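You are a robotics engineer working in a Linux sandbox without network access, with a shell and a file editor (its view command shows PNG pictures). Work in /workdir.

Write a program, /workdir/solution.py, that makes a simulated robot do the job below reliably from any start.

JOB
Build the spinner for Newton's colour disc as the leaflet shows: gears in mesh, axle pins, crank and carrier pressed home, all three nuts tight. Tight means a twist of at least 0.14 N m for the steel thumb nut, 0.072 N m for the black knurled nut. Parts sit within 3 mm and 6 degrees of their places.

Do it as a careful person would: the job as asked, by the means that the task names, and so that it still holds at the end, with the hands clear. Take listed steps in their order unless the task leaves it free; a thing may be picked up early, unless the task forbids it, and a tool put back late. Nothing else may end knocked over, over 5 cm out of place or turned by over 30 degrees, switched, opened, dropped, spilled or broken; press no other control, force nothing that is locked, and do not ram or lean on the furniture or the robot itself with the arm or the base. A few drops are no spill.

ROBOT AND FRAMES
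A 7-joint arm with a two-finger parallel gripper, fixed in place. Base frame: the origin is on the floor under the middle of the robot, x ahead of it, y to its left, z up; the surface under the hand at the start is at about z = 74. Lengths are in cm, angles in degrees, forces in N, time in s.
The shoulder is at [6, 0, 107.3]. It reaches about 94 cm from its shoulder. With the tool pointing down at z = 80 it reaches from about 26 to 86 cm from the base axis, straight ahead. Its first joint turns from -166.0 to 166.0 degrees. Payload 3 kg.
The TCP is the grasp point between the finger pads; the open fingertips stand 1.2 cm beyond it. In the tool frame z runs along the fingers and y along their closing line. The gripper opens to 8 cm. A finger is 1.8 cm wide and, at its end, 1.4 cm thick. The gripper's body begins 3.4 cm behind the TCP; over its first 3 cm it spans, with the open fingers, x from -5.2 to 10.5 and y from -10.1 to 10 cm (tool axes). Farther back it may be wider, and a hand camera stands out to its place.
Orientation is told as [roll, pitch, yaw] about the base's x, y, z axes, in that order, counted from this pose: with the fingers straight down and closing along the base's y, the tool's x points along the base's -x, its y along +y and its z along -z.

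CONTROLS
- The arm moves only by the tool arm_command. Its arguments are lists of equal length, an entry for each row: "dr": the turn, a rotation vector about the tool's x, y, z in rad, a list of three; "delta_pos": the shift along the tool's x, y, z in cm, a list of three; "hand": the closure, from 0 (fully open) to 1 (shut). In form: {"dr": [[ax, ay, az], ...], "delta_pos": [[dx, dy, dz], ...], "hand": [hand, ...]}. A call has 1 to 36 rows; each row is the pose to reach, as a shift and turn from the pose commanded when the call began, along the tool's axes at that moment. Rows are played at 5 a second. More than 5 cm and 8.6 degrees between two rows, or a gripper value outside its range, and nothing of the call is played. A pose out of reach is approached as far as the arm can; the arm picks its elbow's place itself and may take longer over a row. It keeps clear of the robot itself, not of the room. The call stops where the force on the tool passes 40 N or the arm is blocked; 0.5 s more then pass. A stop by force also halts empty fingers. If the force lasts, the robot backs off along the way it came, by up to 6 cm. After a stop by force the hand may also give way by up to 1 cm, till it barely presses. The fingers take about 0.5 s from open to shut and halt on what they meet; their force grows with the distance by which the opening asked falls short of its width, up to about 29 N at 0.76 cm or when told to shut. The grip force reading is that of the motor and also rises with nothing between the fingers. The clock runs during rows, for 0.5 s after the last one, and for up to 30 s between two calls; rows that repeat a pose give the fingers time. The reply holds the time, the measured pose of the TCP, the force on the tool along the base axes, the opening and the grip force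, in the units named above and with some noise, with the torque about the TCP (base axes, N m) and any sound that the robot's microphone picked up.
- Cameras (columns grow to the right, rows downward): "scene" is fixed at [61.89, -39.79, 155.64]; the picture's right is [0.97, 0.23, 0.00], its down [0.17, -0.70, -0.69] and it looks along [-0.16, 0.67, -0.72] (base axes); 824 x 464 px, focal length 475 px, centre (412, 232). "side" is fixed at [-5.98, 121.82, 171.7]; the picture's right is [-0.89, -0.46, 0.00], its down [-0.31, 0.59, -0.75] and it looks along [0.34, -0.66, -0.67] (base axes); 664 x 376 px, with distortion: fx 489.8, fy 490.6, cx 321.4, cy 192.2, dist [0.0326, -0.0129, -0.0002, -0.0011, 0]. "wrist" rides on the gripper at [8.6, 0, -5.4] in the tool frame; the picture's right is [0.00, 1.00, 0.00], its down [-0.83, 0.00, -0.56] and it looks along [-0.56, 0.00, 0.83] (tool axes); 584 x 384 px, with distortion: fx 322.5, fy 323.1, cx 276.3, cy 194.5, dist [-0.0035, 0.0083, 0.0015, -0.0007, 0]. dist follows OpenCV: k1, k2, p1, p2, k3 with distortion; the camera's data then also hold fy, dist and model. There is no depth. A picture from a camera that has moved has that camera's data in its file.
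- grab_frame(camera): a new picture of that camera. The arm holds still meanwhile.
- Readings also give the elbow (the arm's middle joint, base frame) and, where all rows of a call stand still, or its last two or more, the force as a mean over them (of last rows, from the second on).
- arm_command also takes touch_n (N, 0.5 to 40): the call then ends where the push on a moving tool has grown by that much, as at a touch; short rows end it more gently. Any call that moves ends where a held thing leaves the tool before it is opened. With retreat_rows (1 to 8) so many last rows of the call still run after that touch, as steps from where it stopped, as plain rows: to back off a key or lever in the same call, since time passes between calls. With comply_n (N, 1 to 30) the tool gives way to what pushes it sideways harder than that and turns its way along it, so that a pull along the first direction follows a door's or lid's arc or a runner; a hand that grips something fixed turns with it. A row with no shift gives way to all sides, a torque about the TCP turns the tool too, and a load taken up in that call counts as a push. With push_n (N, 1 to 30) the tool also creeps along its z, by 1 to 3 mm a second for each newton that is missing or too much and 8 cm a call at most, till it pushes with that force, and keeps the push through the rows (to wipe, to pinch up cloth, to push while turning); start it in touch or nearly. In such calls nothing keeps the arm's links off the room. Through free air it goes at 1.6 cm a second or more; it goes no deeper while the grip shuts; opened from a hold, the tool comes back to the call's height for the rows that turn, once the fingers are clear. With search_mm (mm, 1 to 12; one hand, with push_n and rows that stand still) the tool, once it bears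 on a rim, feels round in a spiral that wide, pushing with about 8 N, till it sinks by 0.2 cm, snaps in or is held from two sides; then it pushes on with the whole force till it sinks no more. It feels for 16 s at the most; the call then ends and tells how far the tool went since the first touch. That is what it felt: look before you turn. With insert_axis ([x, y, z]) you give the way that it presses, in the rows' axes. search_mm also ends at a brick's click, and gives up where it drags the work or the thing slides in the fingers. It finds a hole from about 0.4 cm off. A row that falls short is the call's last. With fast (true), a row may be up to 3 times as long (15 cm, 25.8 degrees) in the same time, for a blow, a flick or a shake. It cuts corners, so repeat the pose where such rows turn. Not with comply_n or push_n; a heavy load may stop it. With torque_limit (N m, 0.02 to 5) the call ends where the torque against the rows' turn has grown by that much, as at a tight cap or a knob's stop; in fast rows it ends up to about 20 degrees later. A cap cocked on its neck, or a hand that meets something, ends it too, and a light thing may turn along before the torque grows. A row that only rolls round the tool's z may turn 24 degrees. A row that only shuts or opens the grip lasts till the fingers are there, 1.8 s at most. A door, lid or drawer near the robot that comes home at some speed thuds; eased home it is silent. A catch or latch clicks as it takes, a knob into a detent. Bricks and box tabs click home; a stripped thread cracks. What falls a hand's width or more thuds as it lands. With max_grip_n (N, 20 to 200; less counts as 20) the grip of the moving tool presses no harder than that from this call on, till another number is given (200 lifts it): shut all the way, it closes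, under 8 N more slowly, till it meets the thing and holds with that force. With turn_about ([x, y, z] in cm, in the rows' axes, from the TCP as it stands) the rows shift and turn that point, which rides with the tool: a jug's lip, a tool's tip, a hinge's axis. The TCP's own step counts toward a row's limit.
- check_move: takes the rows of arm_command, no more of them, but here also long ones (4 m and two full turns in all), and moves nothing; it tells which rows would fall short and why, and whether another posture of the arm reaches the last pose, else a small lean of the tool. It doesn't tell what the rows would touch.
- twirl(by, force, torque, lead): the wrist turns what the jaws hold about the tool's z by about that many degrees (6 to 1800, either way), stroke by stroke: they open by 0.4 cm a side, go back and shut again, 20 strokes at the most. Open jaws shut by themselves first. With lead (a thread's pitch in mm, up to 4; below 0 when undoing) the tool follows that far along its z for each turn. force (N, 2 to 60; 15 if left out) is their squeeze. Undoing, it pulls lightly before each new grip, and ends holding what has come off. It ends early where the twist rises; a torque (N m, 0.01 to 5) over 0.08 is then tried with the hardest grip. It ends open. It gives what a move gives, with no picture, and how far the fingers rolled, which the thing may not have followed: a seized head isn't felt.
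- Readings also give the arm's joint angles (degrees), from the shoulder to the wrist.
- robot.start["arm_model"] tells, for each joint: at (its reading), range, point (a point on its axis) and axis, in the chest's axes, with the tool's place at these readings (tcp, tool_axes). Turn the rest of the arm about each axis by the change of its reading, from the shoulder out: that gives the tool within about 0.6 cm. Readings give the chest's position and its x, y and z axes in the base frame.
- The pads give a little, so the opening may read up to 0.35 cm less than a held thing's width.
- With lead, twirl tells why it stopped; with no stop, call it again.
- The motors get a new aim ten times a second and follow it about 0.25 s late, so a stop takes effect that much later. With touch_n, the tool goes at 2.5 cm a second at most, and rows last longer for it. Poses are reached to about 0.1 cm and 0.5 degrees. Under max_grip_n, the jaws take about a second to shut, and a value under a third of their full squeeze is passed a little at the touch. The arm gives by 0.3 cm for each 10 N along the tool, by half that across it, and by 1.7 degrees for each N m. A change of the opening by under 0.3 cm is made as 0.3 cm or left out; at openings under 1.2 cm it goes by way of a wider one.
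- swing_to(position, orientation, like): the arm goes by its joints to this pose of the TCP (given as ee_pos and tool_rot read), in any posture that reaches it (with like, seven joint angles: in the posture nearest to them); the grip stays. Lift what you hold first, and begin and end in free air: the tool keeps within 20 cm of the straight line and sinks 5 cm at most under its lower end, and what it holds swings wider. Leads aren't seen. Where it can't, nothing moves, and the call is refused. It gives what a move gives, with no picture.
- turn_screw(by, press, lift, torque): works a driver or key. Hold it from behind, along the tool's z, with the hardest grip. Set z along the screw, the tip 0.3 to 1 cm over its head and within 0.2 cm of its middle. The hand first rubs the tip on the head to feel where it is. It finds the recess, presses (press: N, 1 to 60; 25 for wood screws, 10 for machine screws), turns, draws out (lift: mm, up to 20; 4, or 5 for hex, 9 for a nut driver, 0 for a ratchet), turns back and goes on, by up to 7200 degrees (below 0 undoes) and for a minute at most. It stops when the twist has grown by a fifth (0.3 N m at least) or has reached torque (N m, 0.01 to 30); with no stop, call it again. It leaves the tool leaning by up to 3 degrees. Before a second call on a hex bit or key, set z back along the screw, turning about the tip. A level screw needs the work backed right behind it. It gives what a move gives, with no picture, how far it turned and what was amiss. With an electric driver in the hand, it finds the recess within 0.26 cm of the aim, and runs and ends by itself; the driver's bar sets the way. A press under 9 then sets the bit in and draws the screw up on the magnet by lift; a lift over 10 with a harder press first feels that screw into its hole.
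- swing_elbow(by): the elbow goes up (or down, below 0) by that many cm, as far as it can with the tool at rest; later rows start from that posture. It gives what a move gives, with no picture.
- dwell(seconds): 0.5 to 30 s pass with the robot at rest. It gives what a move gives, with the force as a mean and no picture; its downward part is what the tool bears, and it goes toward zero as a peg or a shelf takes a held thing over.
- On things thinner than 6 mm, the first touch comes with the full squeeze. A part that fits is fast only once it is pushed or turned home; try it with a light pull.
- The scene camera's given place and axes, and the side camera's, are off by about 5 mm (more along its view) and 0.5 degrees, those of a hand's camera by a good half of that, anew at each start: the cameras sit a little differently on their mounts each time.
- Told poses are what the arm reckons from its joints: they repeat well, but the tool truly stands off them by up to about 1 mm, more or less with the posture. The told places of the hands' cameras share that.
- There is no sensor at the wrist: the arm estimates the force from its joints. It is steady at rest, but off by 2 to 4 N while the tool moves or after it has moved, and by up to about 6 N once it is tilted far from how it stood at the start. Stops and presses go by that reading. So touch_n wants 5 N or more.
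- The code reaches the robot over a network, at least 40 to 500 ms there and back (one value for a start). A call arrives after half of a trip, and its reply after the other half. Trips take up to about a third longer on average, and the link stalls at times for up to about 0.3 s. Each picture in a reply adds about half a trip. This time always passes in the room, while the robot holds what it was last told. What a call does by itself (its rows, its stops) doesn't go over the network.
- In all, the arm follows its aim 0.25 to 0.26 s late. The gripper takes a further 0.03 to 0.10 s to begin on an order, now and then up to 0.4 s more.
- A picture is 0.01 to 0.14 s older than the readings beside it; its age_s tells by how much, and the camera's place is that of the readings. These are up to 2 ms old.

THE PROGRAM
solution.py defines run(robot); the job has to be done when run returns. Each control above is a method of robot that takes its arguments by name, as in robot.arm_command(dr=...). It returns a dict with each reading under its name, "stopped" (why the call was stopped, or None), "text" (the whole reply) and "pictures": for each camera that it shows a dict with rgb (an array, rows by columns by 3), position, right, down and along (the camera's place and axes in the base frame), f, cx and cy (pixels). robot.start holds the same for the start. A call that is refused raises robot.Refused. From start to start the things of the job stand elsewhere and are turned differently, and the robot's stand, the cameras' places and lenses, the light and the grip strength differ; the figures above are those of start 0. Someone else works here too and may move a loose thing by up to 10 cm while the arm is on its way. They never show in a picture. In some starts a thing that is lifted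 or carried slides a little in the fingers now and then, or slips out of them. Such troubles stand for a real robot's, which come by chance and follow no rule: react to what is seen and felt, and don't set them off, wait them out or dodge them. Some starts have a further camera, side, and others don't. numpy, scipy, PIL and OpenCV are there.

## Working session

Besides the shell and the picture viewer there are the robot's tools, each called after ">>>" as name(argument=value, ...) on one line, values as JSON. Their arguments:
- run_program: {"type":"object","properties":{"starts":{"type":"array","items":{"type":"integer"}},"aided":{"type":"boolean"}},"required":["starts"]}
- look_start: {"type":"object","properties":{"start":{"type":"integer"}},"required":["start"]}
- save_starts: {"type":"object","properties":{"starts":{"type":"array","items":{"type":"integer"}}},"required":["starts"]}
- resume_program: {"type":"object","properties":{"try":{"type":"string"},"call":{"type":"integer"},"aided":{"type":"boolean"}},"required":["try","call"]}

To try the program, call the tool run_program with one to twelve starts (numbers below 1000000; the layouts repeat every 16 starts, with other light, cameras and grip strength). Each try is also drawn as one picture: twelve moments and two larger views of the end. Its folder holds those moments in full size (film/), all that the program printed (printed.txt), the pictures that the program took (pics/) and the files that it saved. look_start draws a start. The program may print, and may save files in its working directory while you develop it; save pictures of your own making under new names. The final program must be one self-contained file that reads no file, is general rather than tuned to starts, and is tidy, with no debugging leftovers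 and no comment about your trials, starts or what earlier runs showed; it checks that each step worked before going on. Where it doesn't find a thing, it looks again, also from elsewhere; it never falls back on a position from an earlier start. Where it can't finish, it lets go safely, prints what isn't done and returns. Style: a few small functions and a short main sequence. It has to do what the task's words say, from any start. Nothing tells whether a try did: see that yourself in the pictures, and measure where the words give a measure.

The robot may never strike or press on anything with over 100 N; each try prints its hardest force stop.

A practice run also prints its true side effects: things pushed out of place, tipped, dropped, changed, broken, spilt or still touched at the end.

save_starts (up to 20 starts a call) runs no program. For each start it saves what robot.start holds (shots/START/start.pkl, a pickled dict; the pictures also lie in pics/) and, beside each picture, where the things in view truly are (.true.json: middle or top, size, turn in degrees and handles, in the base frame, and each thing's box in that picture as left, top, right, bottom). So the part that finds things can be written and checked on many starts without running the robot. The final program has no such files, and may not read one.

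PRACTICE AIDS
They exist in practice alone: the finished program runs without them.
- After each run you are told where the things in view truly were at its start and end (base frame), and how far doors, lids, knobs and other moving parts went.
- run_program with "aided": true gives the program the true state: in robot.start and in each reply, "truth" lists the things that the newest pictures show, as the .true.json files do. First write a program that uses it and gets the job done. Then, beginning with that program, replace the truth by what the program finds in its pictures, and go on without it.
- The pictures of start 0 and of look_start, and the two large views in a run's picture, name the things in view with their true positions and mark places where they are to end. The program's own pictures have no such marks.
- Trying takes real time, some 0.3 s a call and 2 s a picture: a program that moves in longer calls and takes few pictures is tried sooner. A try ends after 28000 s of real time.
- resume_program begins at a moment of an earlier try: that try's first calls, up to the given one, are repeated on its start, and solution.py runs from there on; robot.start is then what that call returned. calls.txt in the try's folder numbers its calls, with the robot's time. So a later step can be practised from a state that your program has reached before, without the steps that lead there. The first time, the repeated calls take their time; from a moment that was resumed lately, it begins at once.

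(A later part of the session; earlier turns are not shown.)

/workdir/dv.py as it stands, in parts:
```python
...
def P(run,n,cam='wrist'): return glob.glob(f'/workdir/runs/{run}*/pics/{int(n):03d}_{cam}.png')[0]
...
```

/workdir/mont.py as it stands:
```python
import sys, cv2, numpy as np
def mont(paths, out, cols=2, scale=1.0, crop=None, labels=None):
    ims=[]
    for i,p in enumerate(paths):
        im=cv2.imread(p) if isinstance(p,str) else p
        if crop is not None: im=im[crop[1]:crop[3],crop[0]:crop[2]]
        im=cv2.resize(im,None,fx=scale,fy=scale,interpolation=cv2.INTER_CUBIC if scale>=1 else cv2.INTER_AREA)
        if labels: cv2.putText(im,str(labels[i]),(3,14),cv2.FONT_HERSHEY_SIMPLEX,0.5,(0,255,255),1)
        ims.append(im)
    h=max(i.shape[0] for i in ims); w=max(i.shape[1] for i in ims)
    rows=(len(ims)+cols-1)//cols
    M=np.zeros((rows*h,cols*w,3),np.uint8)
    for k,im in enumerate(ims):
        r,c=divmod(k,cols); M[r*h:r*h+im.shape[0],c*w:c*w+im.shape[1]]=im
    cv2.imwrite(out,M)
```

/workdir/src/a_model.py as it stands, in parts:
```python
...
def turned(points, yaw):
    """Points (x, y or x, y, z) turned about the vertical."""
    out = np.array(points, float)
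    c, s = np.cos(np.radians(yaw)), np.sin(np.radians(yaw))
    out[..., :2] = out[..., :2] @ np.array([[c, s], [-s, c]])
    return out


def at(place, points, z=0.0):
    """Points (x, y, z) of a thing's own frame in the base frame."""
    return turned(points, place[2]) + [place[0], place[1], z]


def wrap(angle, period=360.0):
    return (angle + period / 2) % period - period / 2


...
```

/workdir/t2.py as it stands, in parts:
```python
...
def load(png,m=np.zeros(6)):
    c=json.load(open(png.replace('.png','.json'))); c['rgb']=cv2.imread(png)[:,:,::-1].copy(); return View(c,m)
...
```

>>> resume_program(try="011_start4", call=493)

```text
start 4: the program ran to its end; ended at 728 s after 4 calls; force stops 1, the hardest at 146 N; side effects: none; picture: runs/012_start4/film.png
truly, at the start (base frame, cm): spinner base middle [50.7, 39.6, 78.6], turned 27.0 degrees; pillar middle [64.6, 21.9, 78.5], turned -146.0 degrees; flanged bush middle [71.3, 11.9, 76.9], turned -146.0 degrees; pillar middle [67.9, 16.9, 78.5], turned -146.0 degrees; flanged bush middle [74.6, 6.9, 76.9], turned -146.0 degrees; orange spacer middle [15.1, 54.0, 76.7], turned -140.0 degrees; crank spindle middle [13.9, 67.2, 79.1], turned -50.0 degrees; disc spindle middle [19.3, 48.9, 79.1], turned -50.0 degrees; blue double gear middle [24.7, 54.1, 77.9], turned -50.0 degrees; yellow double gear middle [20.1, 61.3, 77.9], turned -50.0 degrees; bridge bar middle [28.2, 68.0, 77.5], turned -50.0 degrees; colour disc middle [81.8, 15.9, 77.8], turned -146.0 degrees; axle pin middle [7.5, 63.2, 78.0], turned -140.0 degrees; steel thumb nut middle [59.2, 18.3, 76.9], turned -146.0 degrees; axle pin middle [11.3, 58.6, 78.0], turned -140.0 degrees; steel thumb nut middle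 [62.5, 13.3, 76.9], turned -146.0 degrees
truly, at the end (base frame, cm): spinner base middle [50.7, 39.6, 78.6], turned 27.0 degrees; pillar middle [60.5, 44.8, 79.0], turned -119.0 degrees; flanged bush middle [71.2, 12.1, 76.9], turned -147.0 degrees; pillar middle [40.9, 34.6, 79.0], turned -133.0 degrees; flanged bush middle [74.5, 7.1, 76.9], turned -147.0 degrees; crank spindle middle [45.3, 36.9, 79.6], turned -97.0 degrees; disc spindle middle [56.1, 42.4, 79.6], turned -119.0 degrees; blue double gear middle [52.5, 40.5, 78.9], turned 54.0 degrees; yellow double gear middle [48.9, 38.8, 79.9], turned -129.0 degrees; bridge bar middle [50.7, 39.7, 81.6], turned -153.0 degrees; colour disc middle [81.8, 16.0, 77.8], turned -147.0 degrees; axle pin middle [48.9, 38.7, 78.5], turned -168.0 degrees; steel thumb nut middle [61.9, 35.5, 74.7], turned 53.0 degrees; axle pin middle [52.5, 40.6, 78.5], turned -179.0 degrees; steel thumb nut middle [62.5, 13.5, 76.9], turned -147.0 degrees; red crank middle [71.4, 25.5, 78.4], turned -57.0 degrees
```

```bash
cd /workdir; cat runs/012_start4/log.txt
```

```text
  drift [-10.96 -18.95  -4.26] [  0.14  -0.59 -33.1 ]
, line 441, in play
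    self.read(self.robot.arm_command(
              ~~~~~~~~~~~~~~~~~~~~~~^
        dr=[Rotation.from_matrix(self.aim_axes.T @ axes).as_rotvec().tolist() for _, axes in poses],
        ^^^^^^^^^^^^^^^^^^^^^^^^^^^^^^^^^^^^^^^^^^^^^^^^^^^^^^^^^^^^^^^^^^^^^^^^^^^^^^^^^^^^^^^^^^^^
        delta_pos=[((position - self.aim) @ self.aim_axes).tolist() for position, _ in poses],
        ^^^^^^^^^^^^^^^^^^^^^^^^^^^^^^^^^^^^^^^^^^^^^^^^^^^^^^^^^^^^^^^^^^^^^^^^^^^^^^^^^^^^^^
        hand=[self.hand] * len(poses), **options))
        ^^^^^^^^^^^^^^^^^^^^^^^^^^^^^^^^^^^^^^^^^
  File "solution.py", line 829, in call
    return f(**kw)
           ~~~~~~~~~~~~^^
Refused: row 1 steps farther than a row can; nothing moved

#497 t=727.7 stops so far: 1, the hardest at 146 N
```

```bash
cd /workdir; python3 - <<'E'
def rd(r):
    return [(int(l.split()[0]),float(l.split()[1]),l.split()[3]) for l in open(f'runs/{r}_start4/calls.txt') if l[0].isdigit()]
a,b,c=rd('010'),rd('011'),rd('012')
print(len(a),len(b),len(c))
last=0
for x,y in zip(b,c):
    d=round(y[1]-x[1],1)
    if abs(d-last)>0.15: print(x,y,d); last=d
print([round(y[1]-x[1],1) for x,y in zip(a[:131],b)][::10])
E
head -3 runs/012_start4/calls.txt
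```

```text
162 522 496
(160, 219.0, 'arm_command') (160, 218.8, 'arm_command') -0.2
(171, 232.7, 'arm_command') (171, 232.3, 'arm_command') -0.4
(179, 243.9, 'arm_command') (179, 243.2, 'arm_command') -0.7
(193, 258.2, 'arm_command') (193, 258.0, 'arm_command') -0.2
(209, 276.8, 'arm_command') (209, 276.8, 'arm_command') 0.0
(241, 313.6, 'arm_command') (241, 315.5, 'arm_command') 1.9
(242, 314.8, 'arm_command') (242, 320.9, 'arm_command') 6.1
(243, 320.2, 'arm_command') (243, 325.7, 'arm_command') 5.5
(246, 323.6, 'arm_command') (246, 328.9, 'arm_command') 5.3
(250, 329.1, 'arm_command') (250, 334.6, 'arm_command') 5.5
(252, 330.8, 'arm_command') (252, 335.9, 'arm_command') 5.1
(255, 334.8, 'arm_command') (255, 339.7, 'arm_command') 4.9
(266, 348.2, 'arm_command') (266, 352.1, 'arm_command') 3.9
(267, 355.1, 'arm_command') (267, 360.0, 'arm_command') 4.9
(279, 369.9, 'arm_command') (279, 375.1, 'arm_command') 5.2
(292, 399.4, 'arm_command') (292, 403.9, 'arm_command') 4.5
(307, 416.6, 'arm_command') (307, 420.9, 'arm_command') 4.3
(311, 423.1, 'arm_command') (311, 428.2, 'arm_command') 5.1
(314, 425.9, 'arm_command') (314, 431.2, 'arm_command') 5.3
(319, 432.4, 'arm_command') (319, 437.2, 'arm_command') 4.8
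(320, 441.1, 'arm_command') (320, 454.4, 'arm_command') 13.3
(322, 443.3, 'arm_command') (322, 457.3, 'arm_command') 14.0
(329, 449.9, 'arm_command') (329, 464.1, 'arm_command') 14.2
(330, 451.1, 'arm_command') (330, 465.8, 'arm_command') 14.7
(332, 454.8, 'arm_command') (332, 469.3, 'arm_command') 14.5
(334, 456.4, 'arm_command') (334, 470.7, 'arm_command') 14.3
(341, 467.4, 'arm_command') (341, 481.0, 'arm_command') 13.6
(342, 469.3, 'arm_command') (342, 482.2, 'arm_command') 12.9
(344, 471.0, 'arm_command') (344, 483.7, 'arm_command') 12.7
(346, 472.6, 'arm_command') (346, 486.0, 'arm_command') 13.4
(347, 473.4, 'arm_command') (347, 487.6, 'arm_command') 14.2
(349, 475.6, 'arm_command') (349, 492.4, 'arm_command') 16.8
(352, 511.5, 'arm_command') (352, 527.8, 'arm_command') 16.3
(355, 516.0, 'arm_command') (355, 531.5, 'arm_command') 15.5
(375, 538.5, 'arm_command') (375, 553.2, 'arm_command') 14.7
(376, 540.4, 'arm_command') (376, 554.4, 'arm_command') 14.0
(384, 607.8, 'twirl') (384, 581.0, 'twirl') -26.8
(385, 676.9, 'twirl') (385, 583.1, 'twirl') -93.8
(386, 711.2, 'twirl') (386, 585.2, 'twirl') -126.0
(387, 712.5, 'arm_command') (387, 586.0, 'arm_command') -126.5
(388, 713.5, 'arm_command') (388, 587.2, 'arm_command') -126.3
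(392, 718.9, 'arm_command') (392, 592.3, 'arm_command') -126.6
(395, 722.1, 'arm_command') (395, 595.7, 'arm_command') -126.4
(397, 723.7, 'arm_command') (397, 597.6, 'arm_command') -126.1
(402, 729.3, 'arm_command') (402, 603.4, 'arm_command') -125.9
(403, 731.6, 'arm_command') (403, 606.1, 'arm_command') -125.5
(408, 736.6, 'arm_command') (408, 612.3, 'arm_command') -124.3
(409, 796.5, 'twirl') (409, 614.4, 'twirl') -182.1
(410, 856.2, 'twirl') (410, 616.5, 'twirl') -239.7
(411, 912.1, 'twirl') (411, 618.6, 'twirl') -293.5
(425, 928.0, 'arm_command') (425, 634.0, 'arm_command') -294.0
(432, 940.9, 'arm_command') (432, 646.7, 'arm_command') -294.2
(450, 966.3, 'arm_command') (450, 671.9, 'arm_command') -294.4
(451, 968.4, 'arm_command') (451, 674.2, 'arm_command') -294.2
(454, 971.1, 'arm_command') (454, 677.1, 'arm_command') -294.0
(462, 982.9, 'arm_command') (462, 688.5, 'arm_command') -294.4
(474, 996.2, 'arm_command') (474, 701.2, 'arm_command') -295.0
(478, 1000.2, 'arm_command') (478, 704.4, 'arm_command') -295.8
(482, 1007.0, 'arm_command') (482, 711.0, 'arm_command') -296.0
(483, 1008.7, 'arm_command') (483, 712.0, 'arm_command') -296.7
(494, 1023.5, 'arm_command') (494, 723.7, 'grab_frame') -299.8
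(495, 1023.6, 'grab_frame') (495, 726.7, 'arm_command') -296.9
(496, 1024.8, 'arm_command') (496, 727.7, 'arm_command') -297.1
[0.0, 0.0, 0.0, 0.0, 0.0, 0.0, 0.0, 0.0, 0.0, 0.0, 0.0, 0.0, 0.0, 0.0]
1 4.0 s arm_command
2 4.1 s grab_frame
3 7.2 s arm_command
```

```bash
cd /workdir
python3 - <<'E'
from dv import *
import os
def truth(s):
    out=[]
    for f in sorted(glob.glob(f'shots/{s}/pics/*.true.json')):
        for t in json.load(open(f)):
            if not any(o['name']==t['name'] and o['centre']==t['centre'] for o in out): out.append(t)
    return out
L={}
for s in range(16):
    T=truth(s)+truth(s+16); g=lambda n:[t for t in T if t['name']==n][0]
    base=np.r_[g('spinner base')['centre'][:2],g('spinner base')['yaw']]
    y=g('yellow double gear'); A=np.r_[np.array(y['centre'][:2])-turned([0,-2],y['yaw']),y['yaw']]
    d=g('colour disc'); B=np.r_[np.array(d['centre'][:2])-turned([5.5,7],d['yaw']+90),d['yaw']+90]
    ds=g('disc spindle'); L[s]=dict(base=base,A=A,B=B,ds=ds)
    sh=np.array([6,0]); R=lambda pl,x,y:np.linalg.norm(at(pl,[x,y,0])[:2]-sh); be=lambda p:np.degrees(np.arctan2(p[1],p[0]-6))
    print(f"{s:2d} base r{R(base,0,0):.0f} b{be(base):.0f} rel{wrap(base[2]-be(base)):.0f} studs {R(base,-11,0):.0f}/{R(base,11,0):.0f} | A r{R(A,0,0):.0f} b{be(A):.0f} rel{wrap(A[2]+90-be(A)):.0f} bridge {R(A,0,8.5):.0f} blue {R(A,8.5,-3):.0f} red {R(A,-8.5,-3):.0f} | B r{R(B,0,0):.0f} b{be(B):.0f} rel{wrap(B[2]+90-be(B)):.0f} pil {R(B,-9,-4):.0f} bush {R(B,9,-4):.0f} nut {R(B,-9,-10.5):.0f} blk {R(B,6,-10.5):.0f} crank {R(B,-6.5,3.4):.0f} car {R(B,-7.5,9.8):.0f} disc {R(B,5.5,7):.0f} | ds r{np.linalg.norm(ds['centre'][:2]-sh):.0f} t{ds['tilt']} z{ds['centre'][2]}")
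pickle.dump(L,open('layouts.pkl','wb'))
mont([f'shots/{s}/pics/000_scene.png' for s in (2,8,13,11,12,15)],'v/m.png',2,1.0,labels=[2,8,13,11,12,15])
E
```

```text
Traceback (most recent call last):
  File "<stdin>", line 11, in <module>
  File "<stdin>", line 7, in truth
  File "<stdin>", line 7, in <genexpr>
TypeError: string indices must be integers, not 'str'
```

View /workdir/v/m.png

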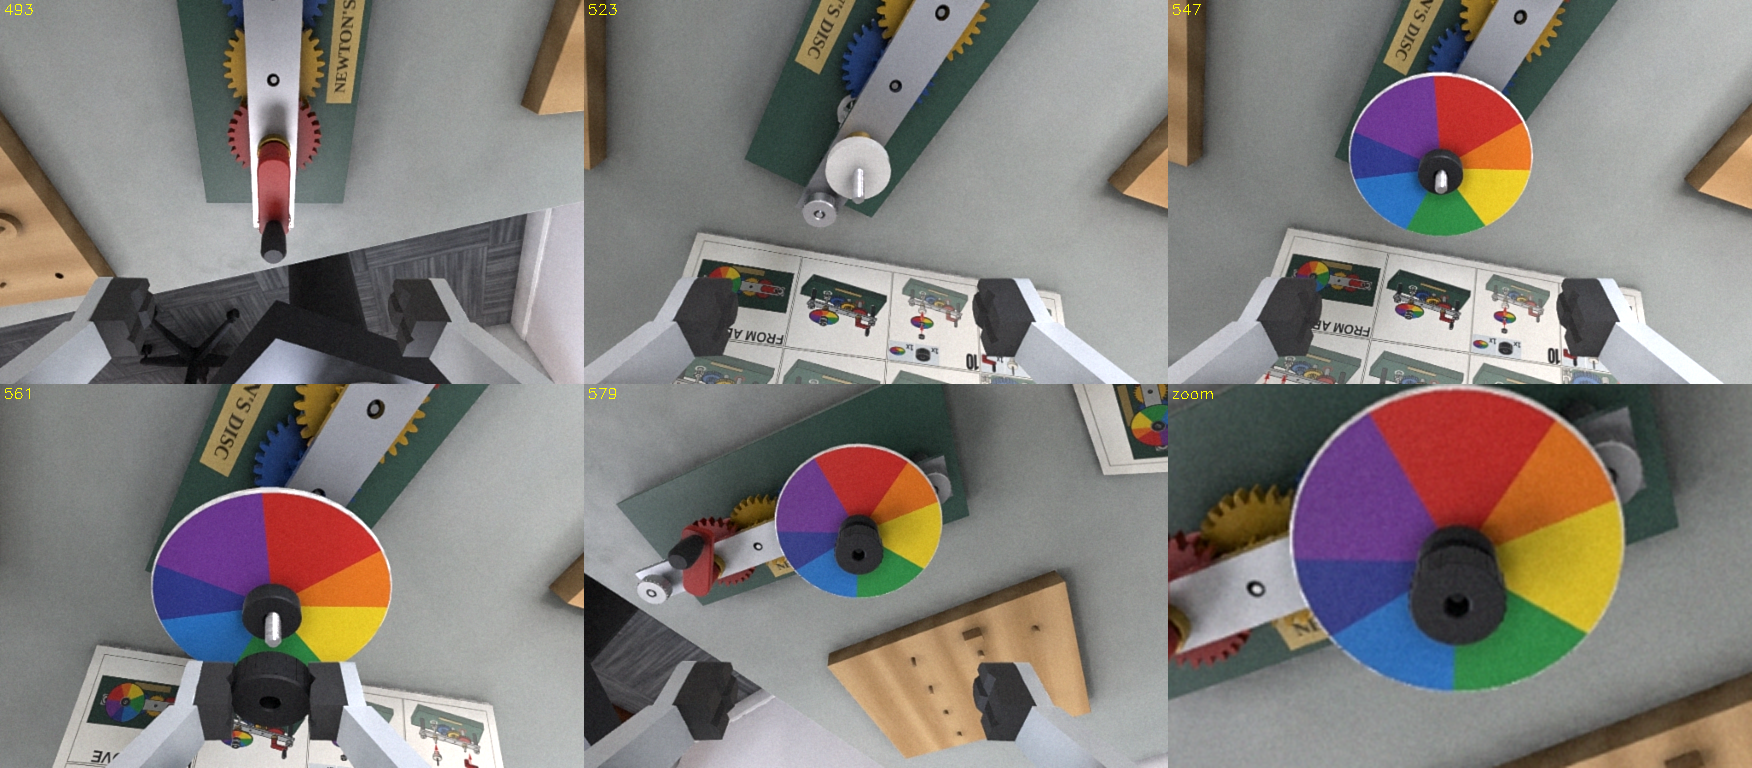

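```bash
cd /workdir && cat > lay.py <<'E'
from dv import *
def truth(s):
    out=[]
    for f in sorted(glob.glob(f'shots/{s}/pics/*.true.json')):
        for t in json.load(open(f))['things']:
            if not any(o['name']==t['name'] and o['centre']==t['centre'] for o in out): out.append(t)
    return out
L={}
for s in range(16):
    T=truth(s)+truth(s+16); g=lambda n:([t for t in T if t['name']==n]+[None])[0]
    base=np.r_[g('spinner base')['centre'][:2],g('spinner base')['yaw']]
    y=g('yellow double gear'); A=np.r_[np.array(y['centre'][:2])-turned([0,-2],y['yaw']),y['yaw']]
    d=g('colour disc'); B=np.r_[np.array(d['centre'][:2])-turned([5.5,7],d['yaw']+90),d['yaw']+90]
    ds=g('disc spindle'); L[s]=dict(base=base,A=A,B=B,ds=ds)
    sh=np.array([6,0]); R=lambda pl,x,y:np.linalg.norm(at(pl,[x,y,0])[:2]-sh); be=lambda p:np.degrees(np.arctan2(p[1],p[0]-6))
    print(f"{s:2d} base r{R(base,0,0):.0f} b{be(base):.0f} rel{wrap(base[2]-be(base)):.0f} studs {R(base,-11,0):.0f}/{R(base,11,0):.0f} | A r{R(A,0,0):.0f} b{be(A):.0f} rel{wrap(A[2]+90-be(A)):.0f} bridge {R(A,0,8.5):.0f} blue {R(A,8.5,-3):.0f} red {R(A,-8.5,-3):.0f} | B r{R(B,0,0):.0f} b{be(B):.0f} rel{wrap(B[2]+90-be(B)):.0f} pil {R(B,-9,-4):.0f} bush {R(B,9,-4):.0f} crank {R(B,-6.5,3.4):.0f} car {R(B,-7.5,9.8):.0f} disc {R(B,5.5,7):.0f} |",ds and f"ds r{np.linalg.norm(ds['centre'][:2]-sh):.0f} t{ds['tilt']} z{ds['centre'][2]}")
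pickle.dump(L,open('layouts.pkl','wb'))
mont([f'shots/{s}/pics/000_scene.png' for s in (2,8,13,11,12,15)],'v/m.png',2,1.0,labels=[2,8,13,11,12,15])
E
python3 lay.py
```

```text
 0 base r60 b36 rel2 studs 49/71 | A r65 b68 rel-25 bridge 73 blue 59 red 66 | B r69 b9 rel23 pil 62 bush 70 crank 70 car 76 disc 78 | ds r47 t0 z78.7
 1 base r65 b39 rel-160 studs 76/55 | A r69 b69 rel-20 bridge 77 blue 63 red 69 | B r75 b17 rel40 pil 66 bush 78 crank 74 car 79 disc 84 | ds r56 t0 z79.1
 2 base r75 b51 rel9 studs 65/86 | A r77 b78 rel-37 bridge 84 blue 70 red 81 | B r70 b26 rel8 pil 65 bush 68 crank 73 car 79 disc 78 | ds r65 t0 z78.7
 3 base r59 b47 rel17 studs 49/70 | A r65 b74 rel-40 bridge 71 blue 57 red 68 | B r62 b16 rel33 pil 54 bush 64 crank 61 car 67 disc 71 | ds r51 t0 z79.1
 4 base r60 b42 rel-15 studs 49/70 | A r65 b76 rel-36 bridge 72 blue 57 red 68 | B r69 b14 rel20 pil 62 bush 69 crank 70 car 76 disc 77 | ds r51 t0 z79.1
 5 base r68 b53 rel-111 studs 72/65 | A r78 b76 rel-22 bridge 86 blue 72 red 79 | B r65 b22 rel14 pil 60 bush 64 crank 67 car 73 disc 73 | ds r65 t0 z79.1
 6 base r63 b53 rel75 studs 61/67 | A r70 b85 rel-28 bridge 78 blue 64 red 72 | B r62 b22 rel26 pil 55 bush 63 crank 63 car 69 disc 71 | ds r57 t0 z79.1
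 7 base r53 b47 rel-29 studs 43/63 | A r66 b77 rel-35 bridge 73 blue 59 red 69 | B r65 b16 rel44 pil 56 bush 69 crank 64 car 68 disc 74 | ds r53 t0 z79.1
 8 base r77 b45 rel-177 studs 88/66 | A r80 b68 rel-18 bridge 88 blue 75 red 80 | B r80 b19 rel42 pil 72 bush 84 crank 79 car 84 disc 89 | ds r63 t0 z78.7
 9 base r72 b31 rel28 studs 63/82 | A r67 b58 rel12 bridge 75 blue 66 red 62 | B r81 b9 rel18 pil 75 bush 80 crank 82 car 88 disc 89 | ds r53 t0 z78.7
10 base r68 b44 rel-98 studs 70/67 | A r73 b72 rel-30 bridge 80 blue 66 red 75 | B r67 b15 rel36 pil 58 bush 69 crank 66 car 71 disc 75 | ds r59 t0 z79.1
11 base r67 b33 rel179 studs 78/56 | A r63 b74 rel-21 bridge 71 blue 58 red 64 | B r65 b8 rel40 pil 57 bush 69 crank 64 car 69 disc 74 | ds r65 t100 z75.2
12 base r71 b42 rel34 studs 62/81 | A r75 b67 rel-36 bridge 82 blue 68 red 78 | B r76 b17 rel21 pil 69 bush 76 crank 77 car 83 disc 84 | ds r66 t100 z75.2
13 base r77 b35 rel174 studs 88/66 | A r74 b63 rel-21 bridge 82 blue 69 red 75 | B r76 b14 rel32 pil 68 bush 78 crank 76 car 81 disc 85 | ds r57 t0 z78.7
14 base r66 b41 rel-118 studs 72/62 | A r64 b71 rel-29 bridge 71 blue 57 red 66 | B r76 b15 rel36 pil 68 bush 79 crank 75 car 80 disc 85 | ds r50 t0 z79.1
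15 base r67 b43 rel-140 studs 76/59 | A r74 b70 rel-32 bridge 81 blue 67 red 76 | B r69 b14 rel43 pil 60 bush 73 crank 67 car 72 disc 78 | ds r48 t106 z75.0
```

View /workdir/v/m.png

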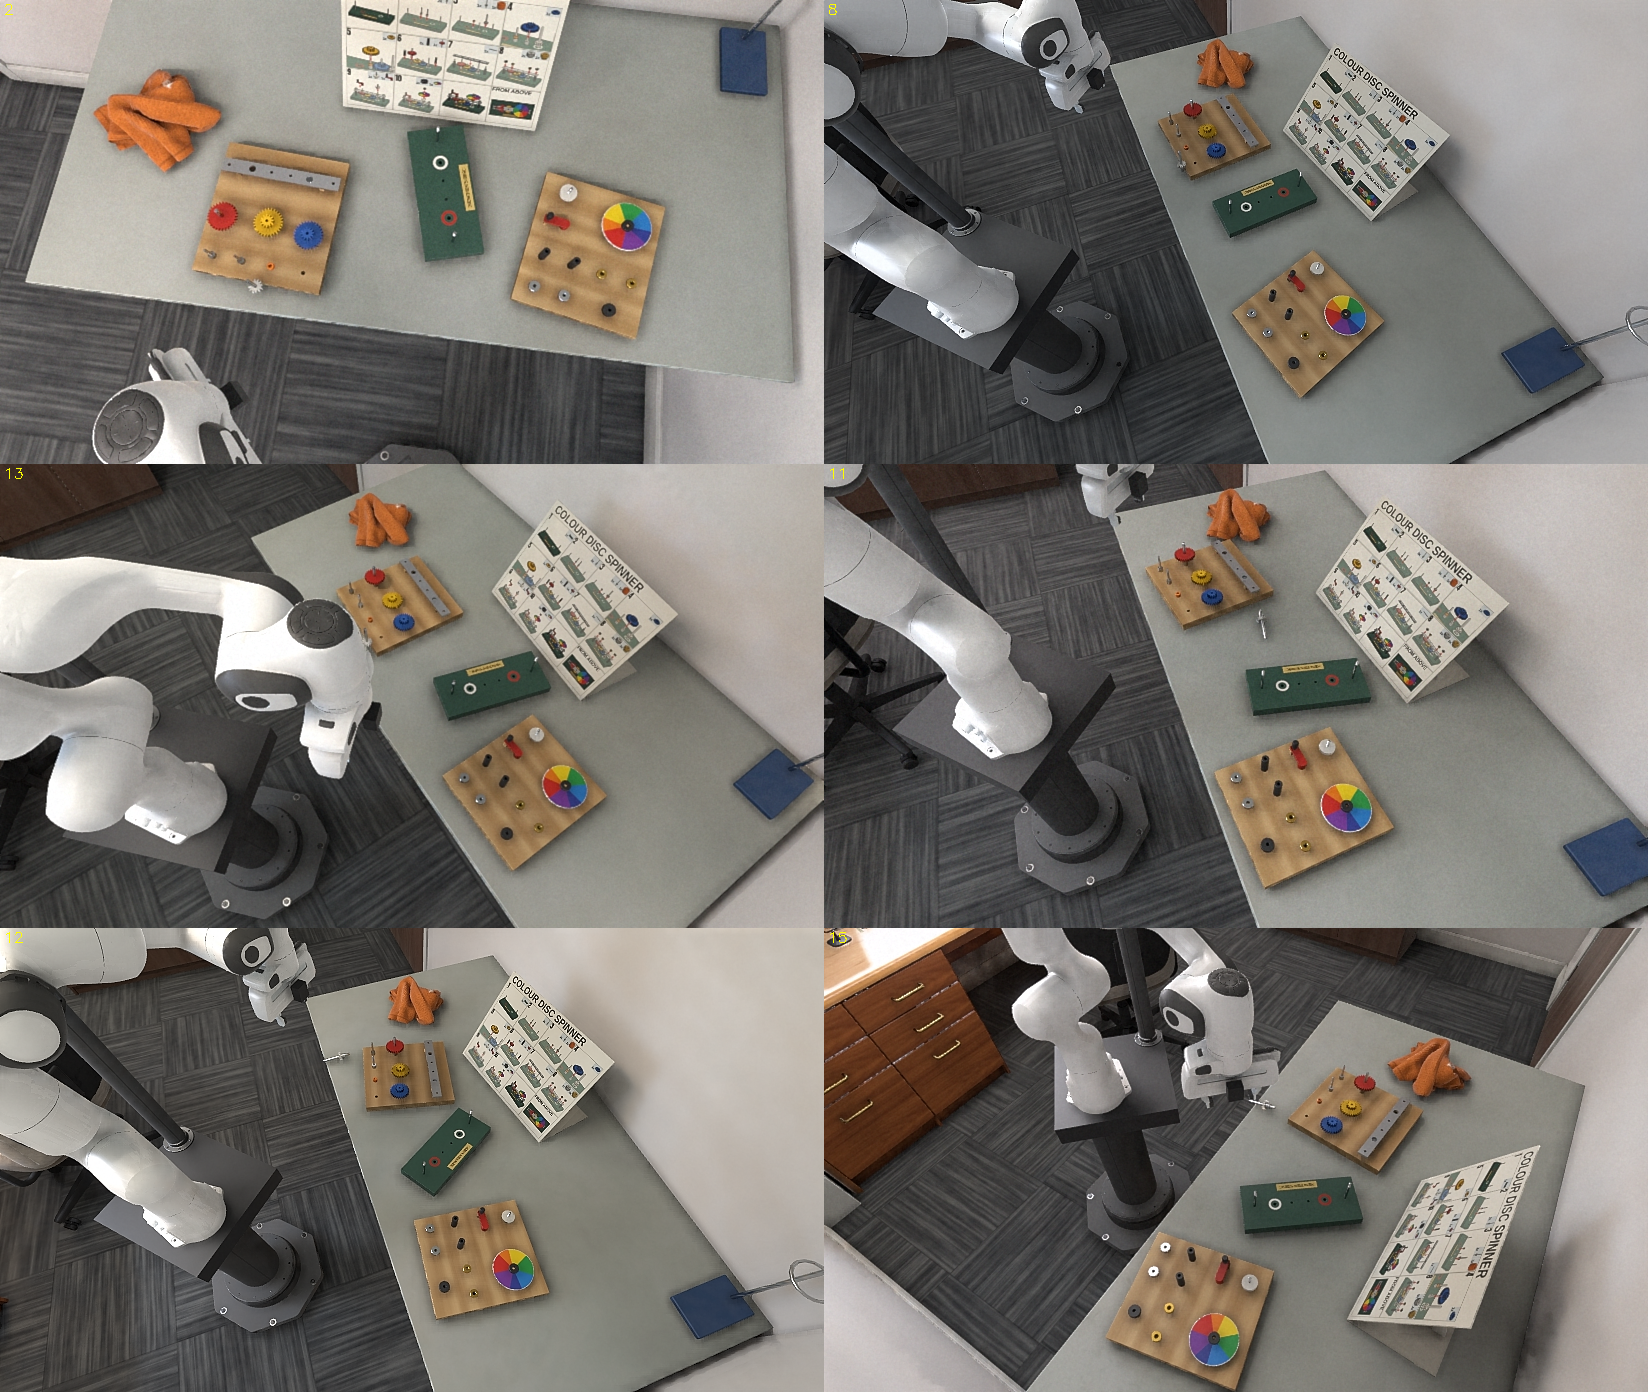

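```bash
cd /workdir
python3 - <<'E'
from dv import *
n=[287,549,203,506,297,248]
ims=[np.clip(cv2.imread(P('011',k))*1.25,0,255).astype(np.uint8) for k in n]
mont(ims,'v/m.png',3,1.0,labels=n)
E
```

```text
(no output)
```

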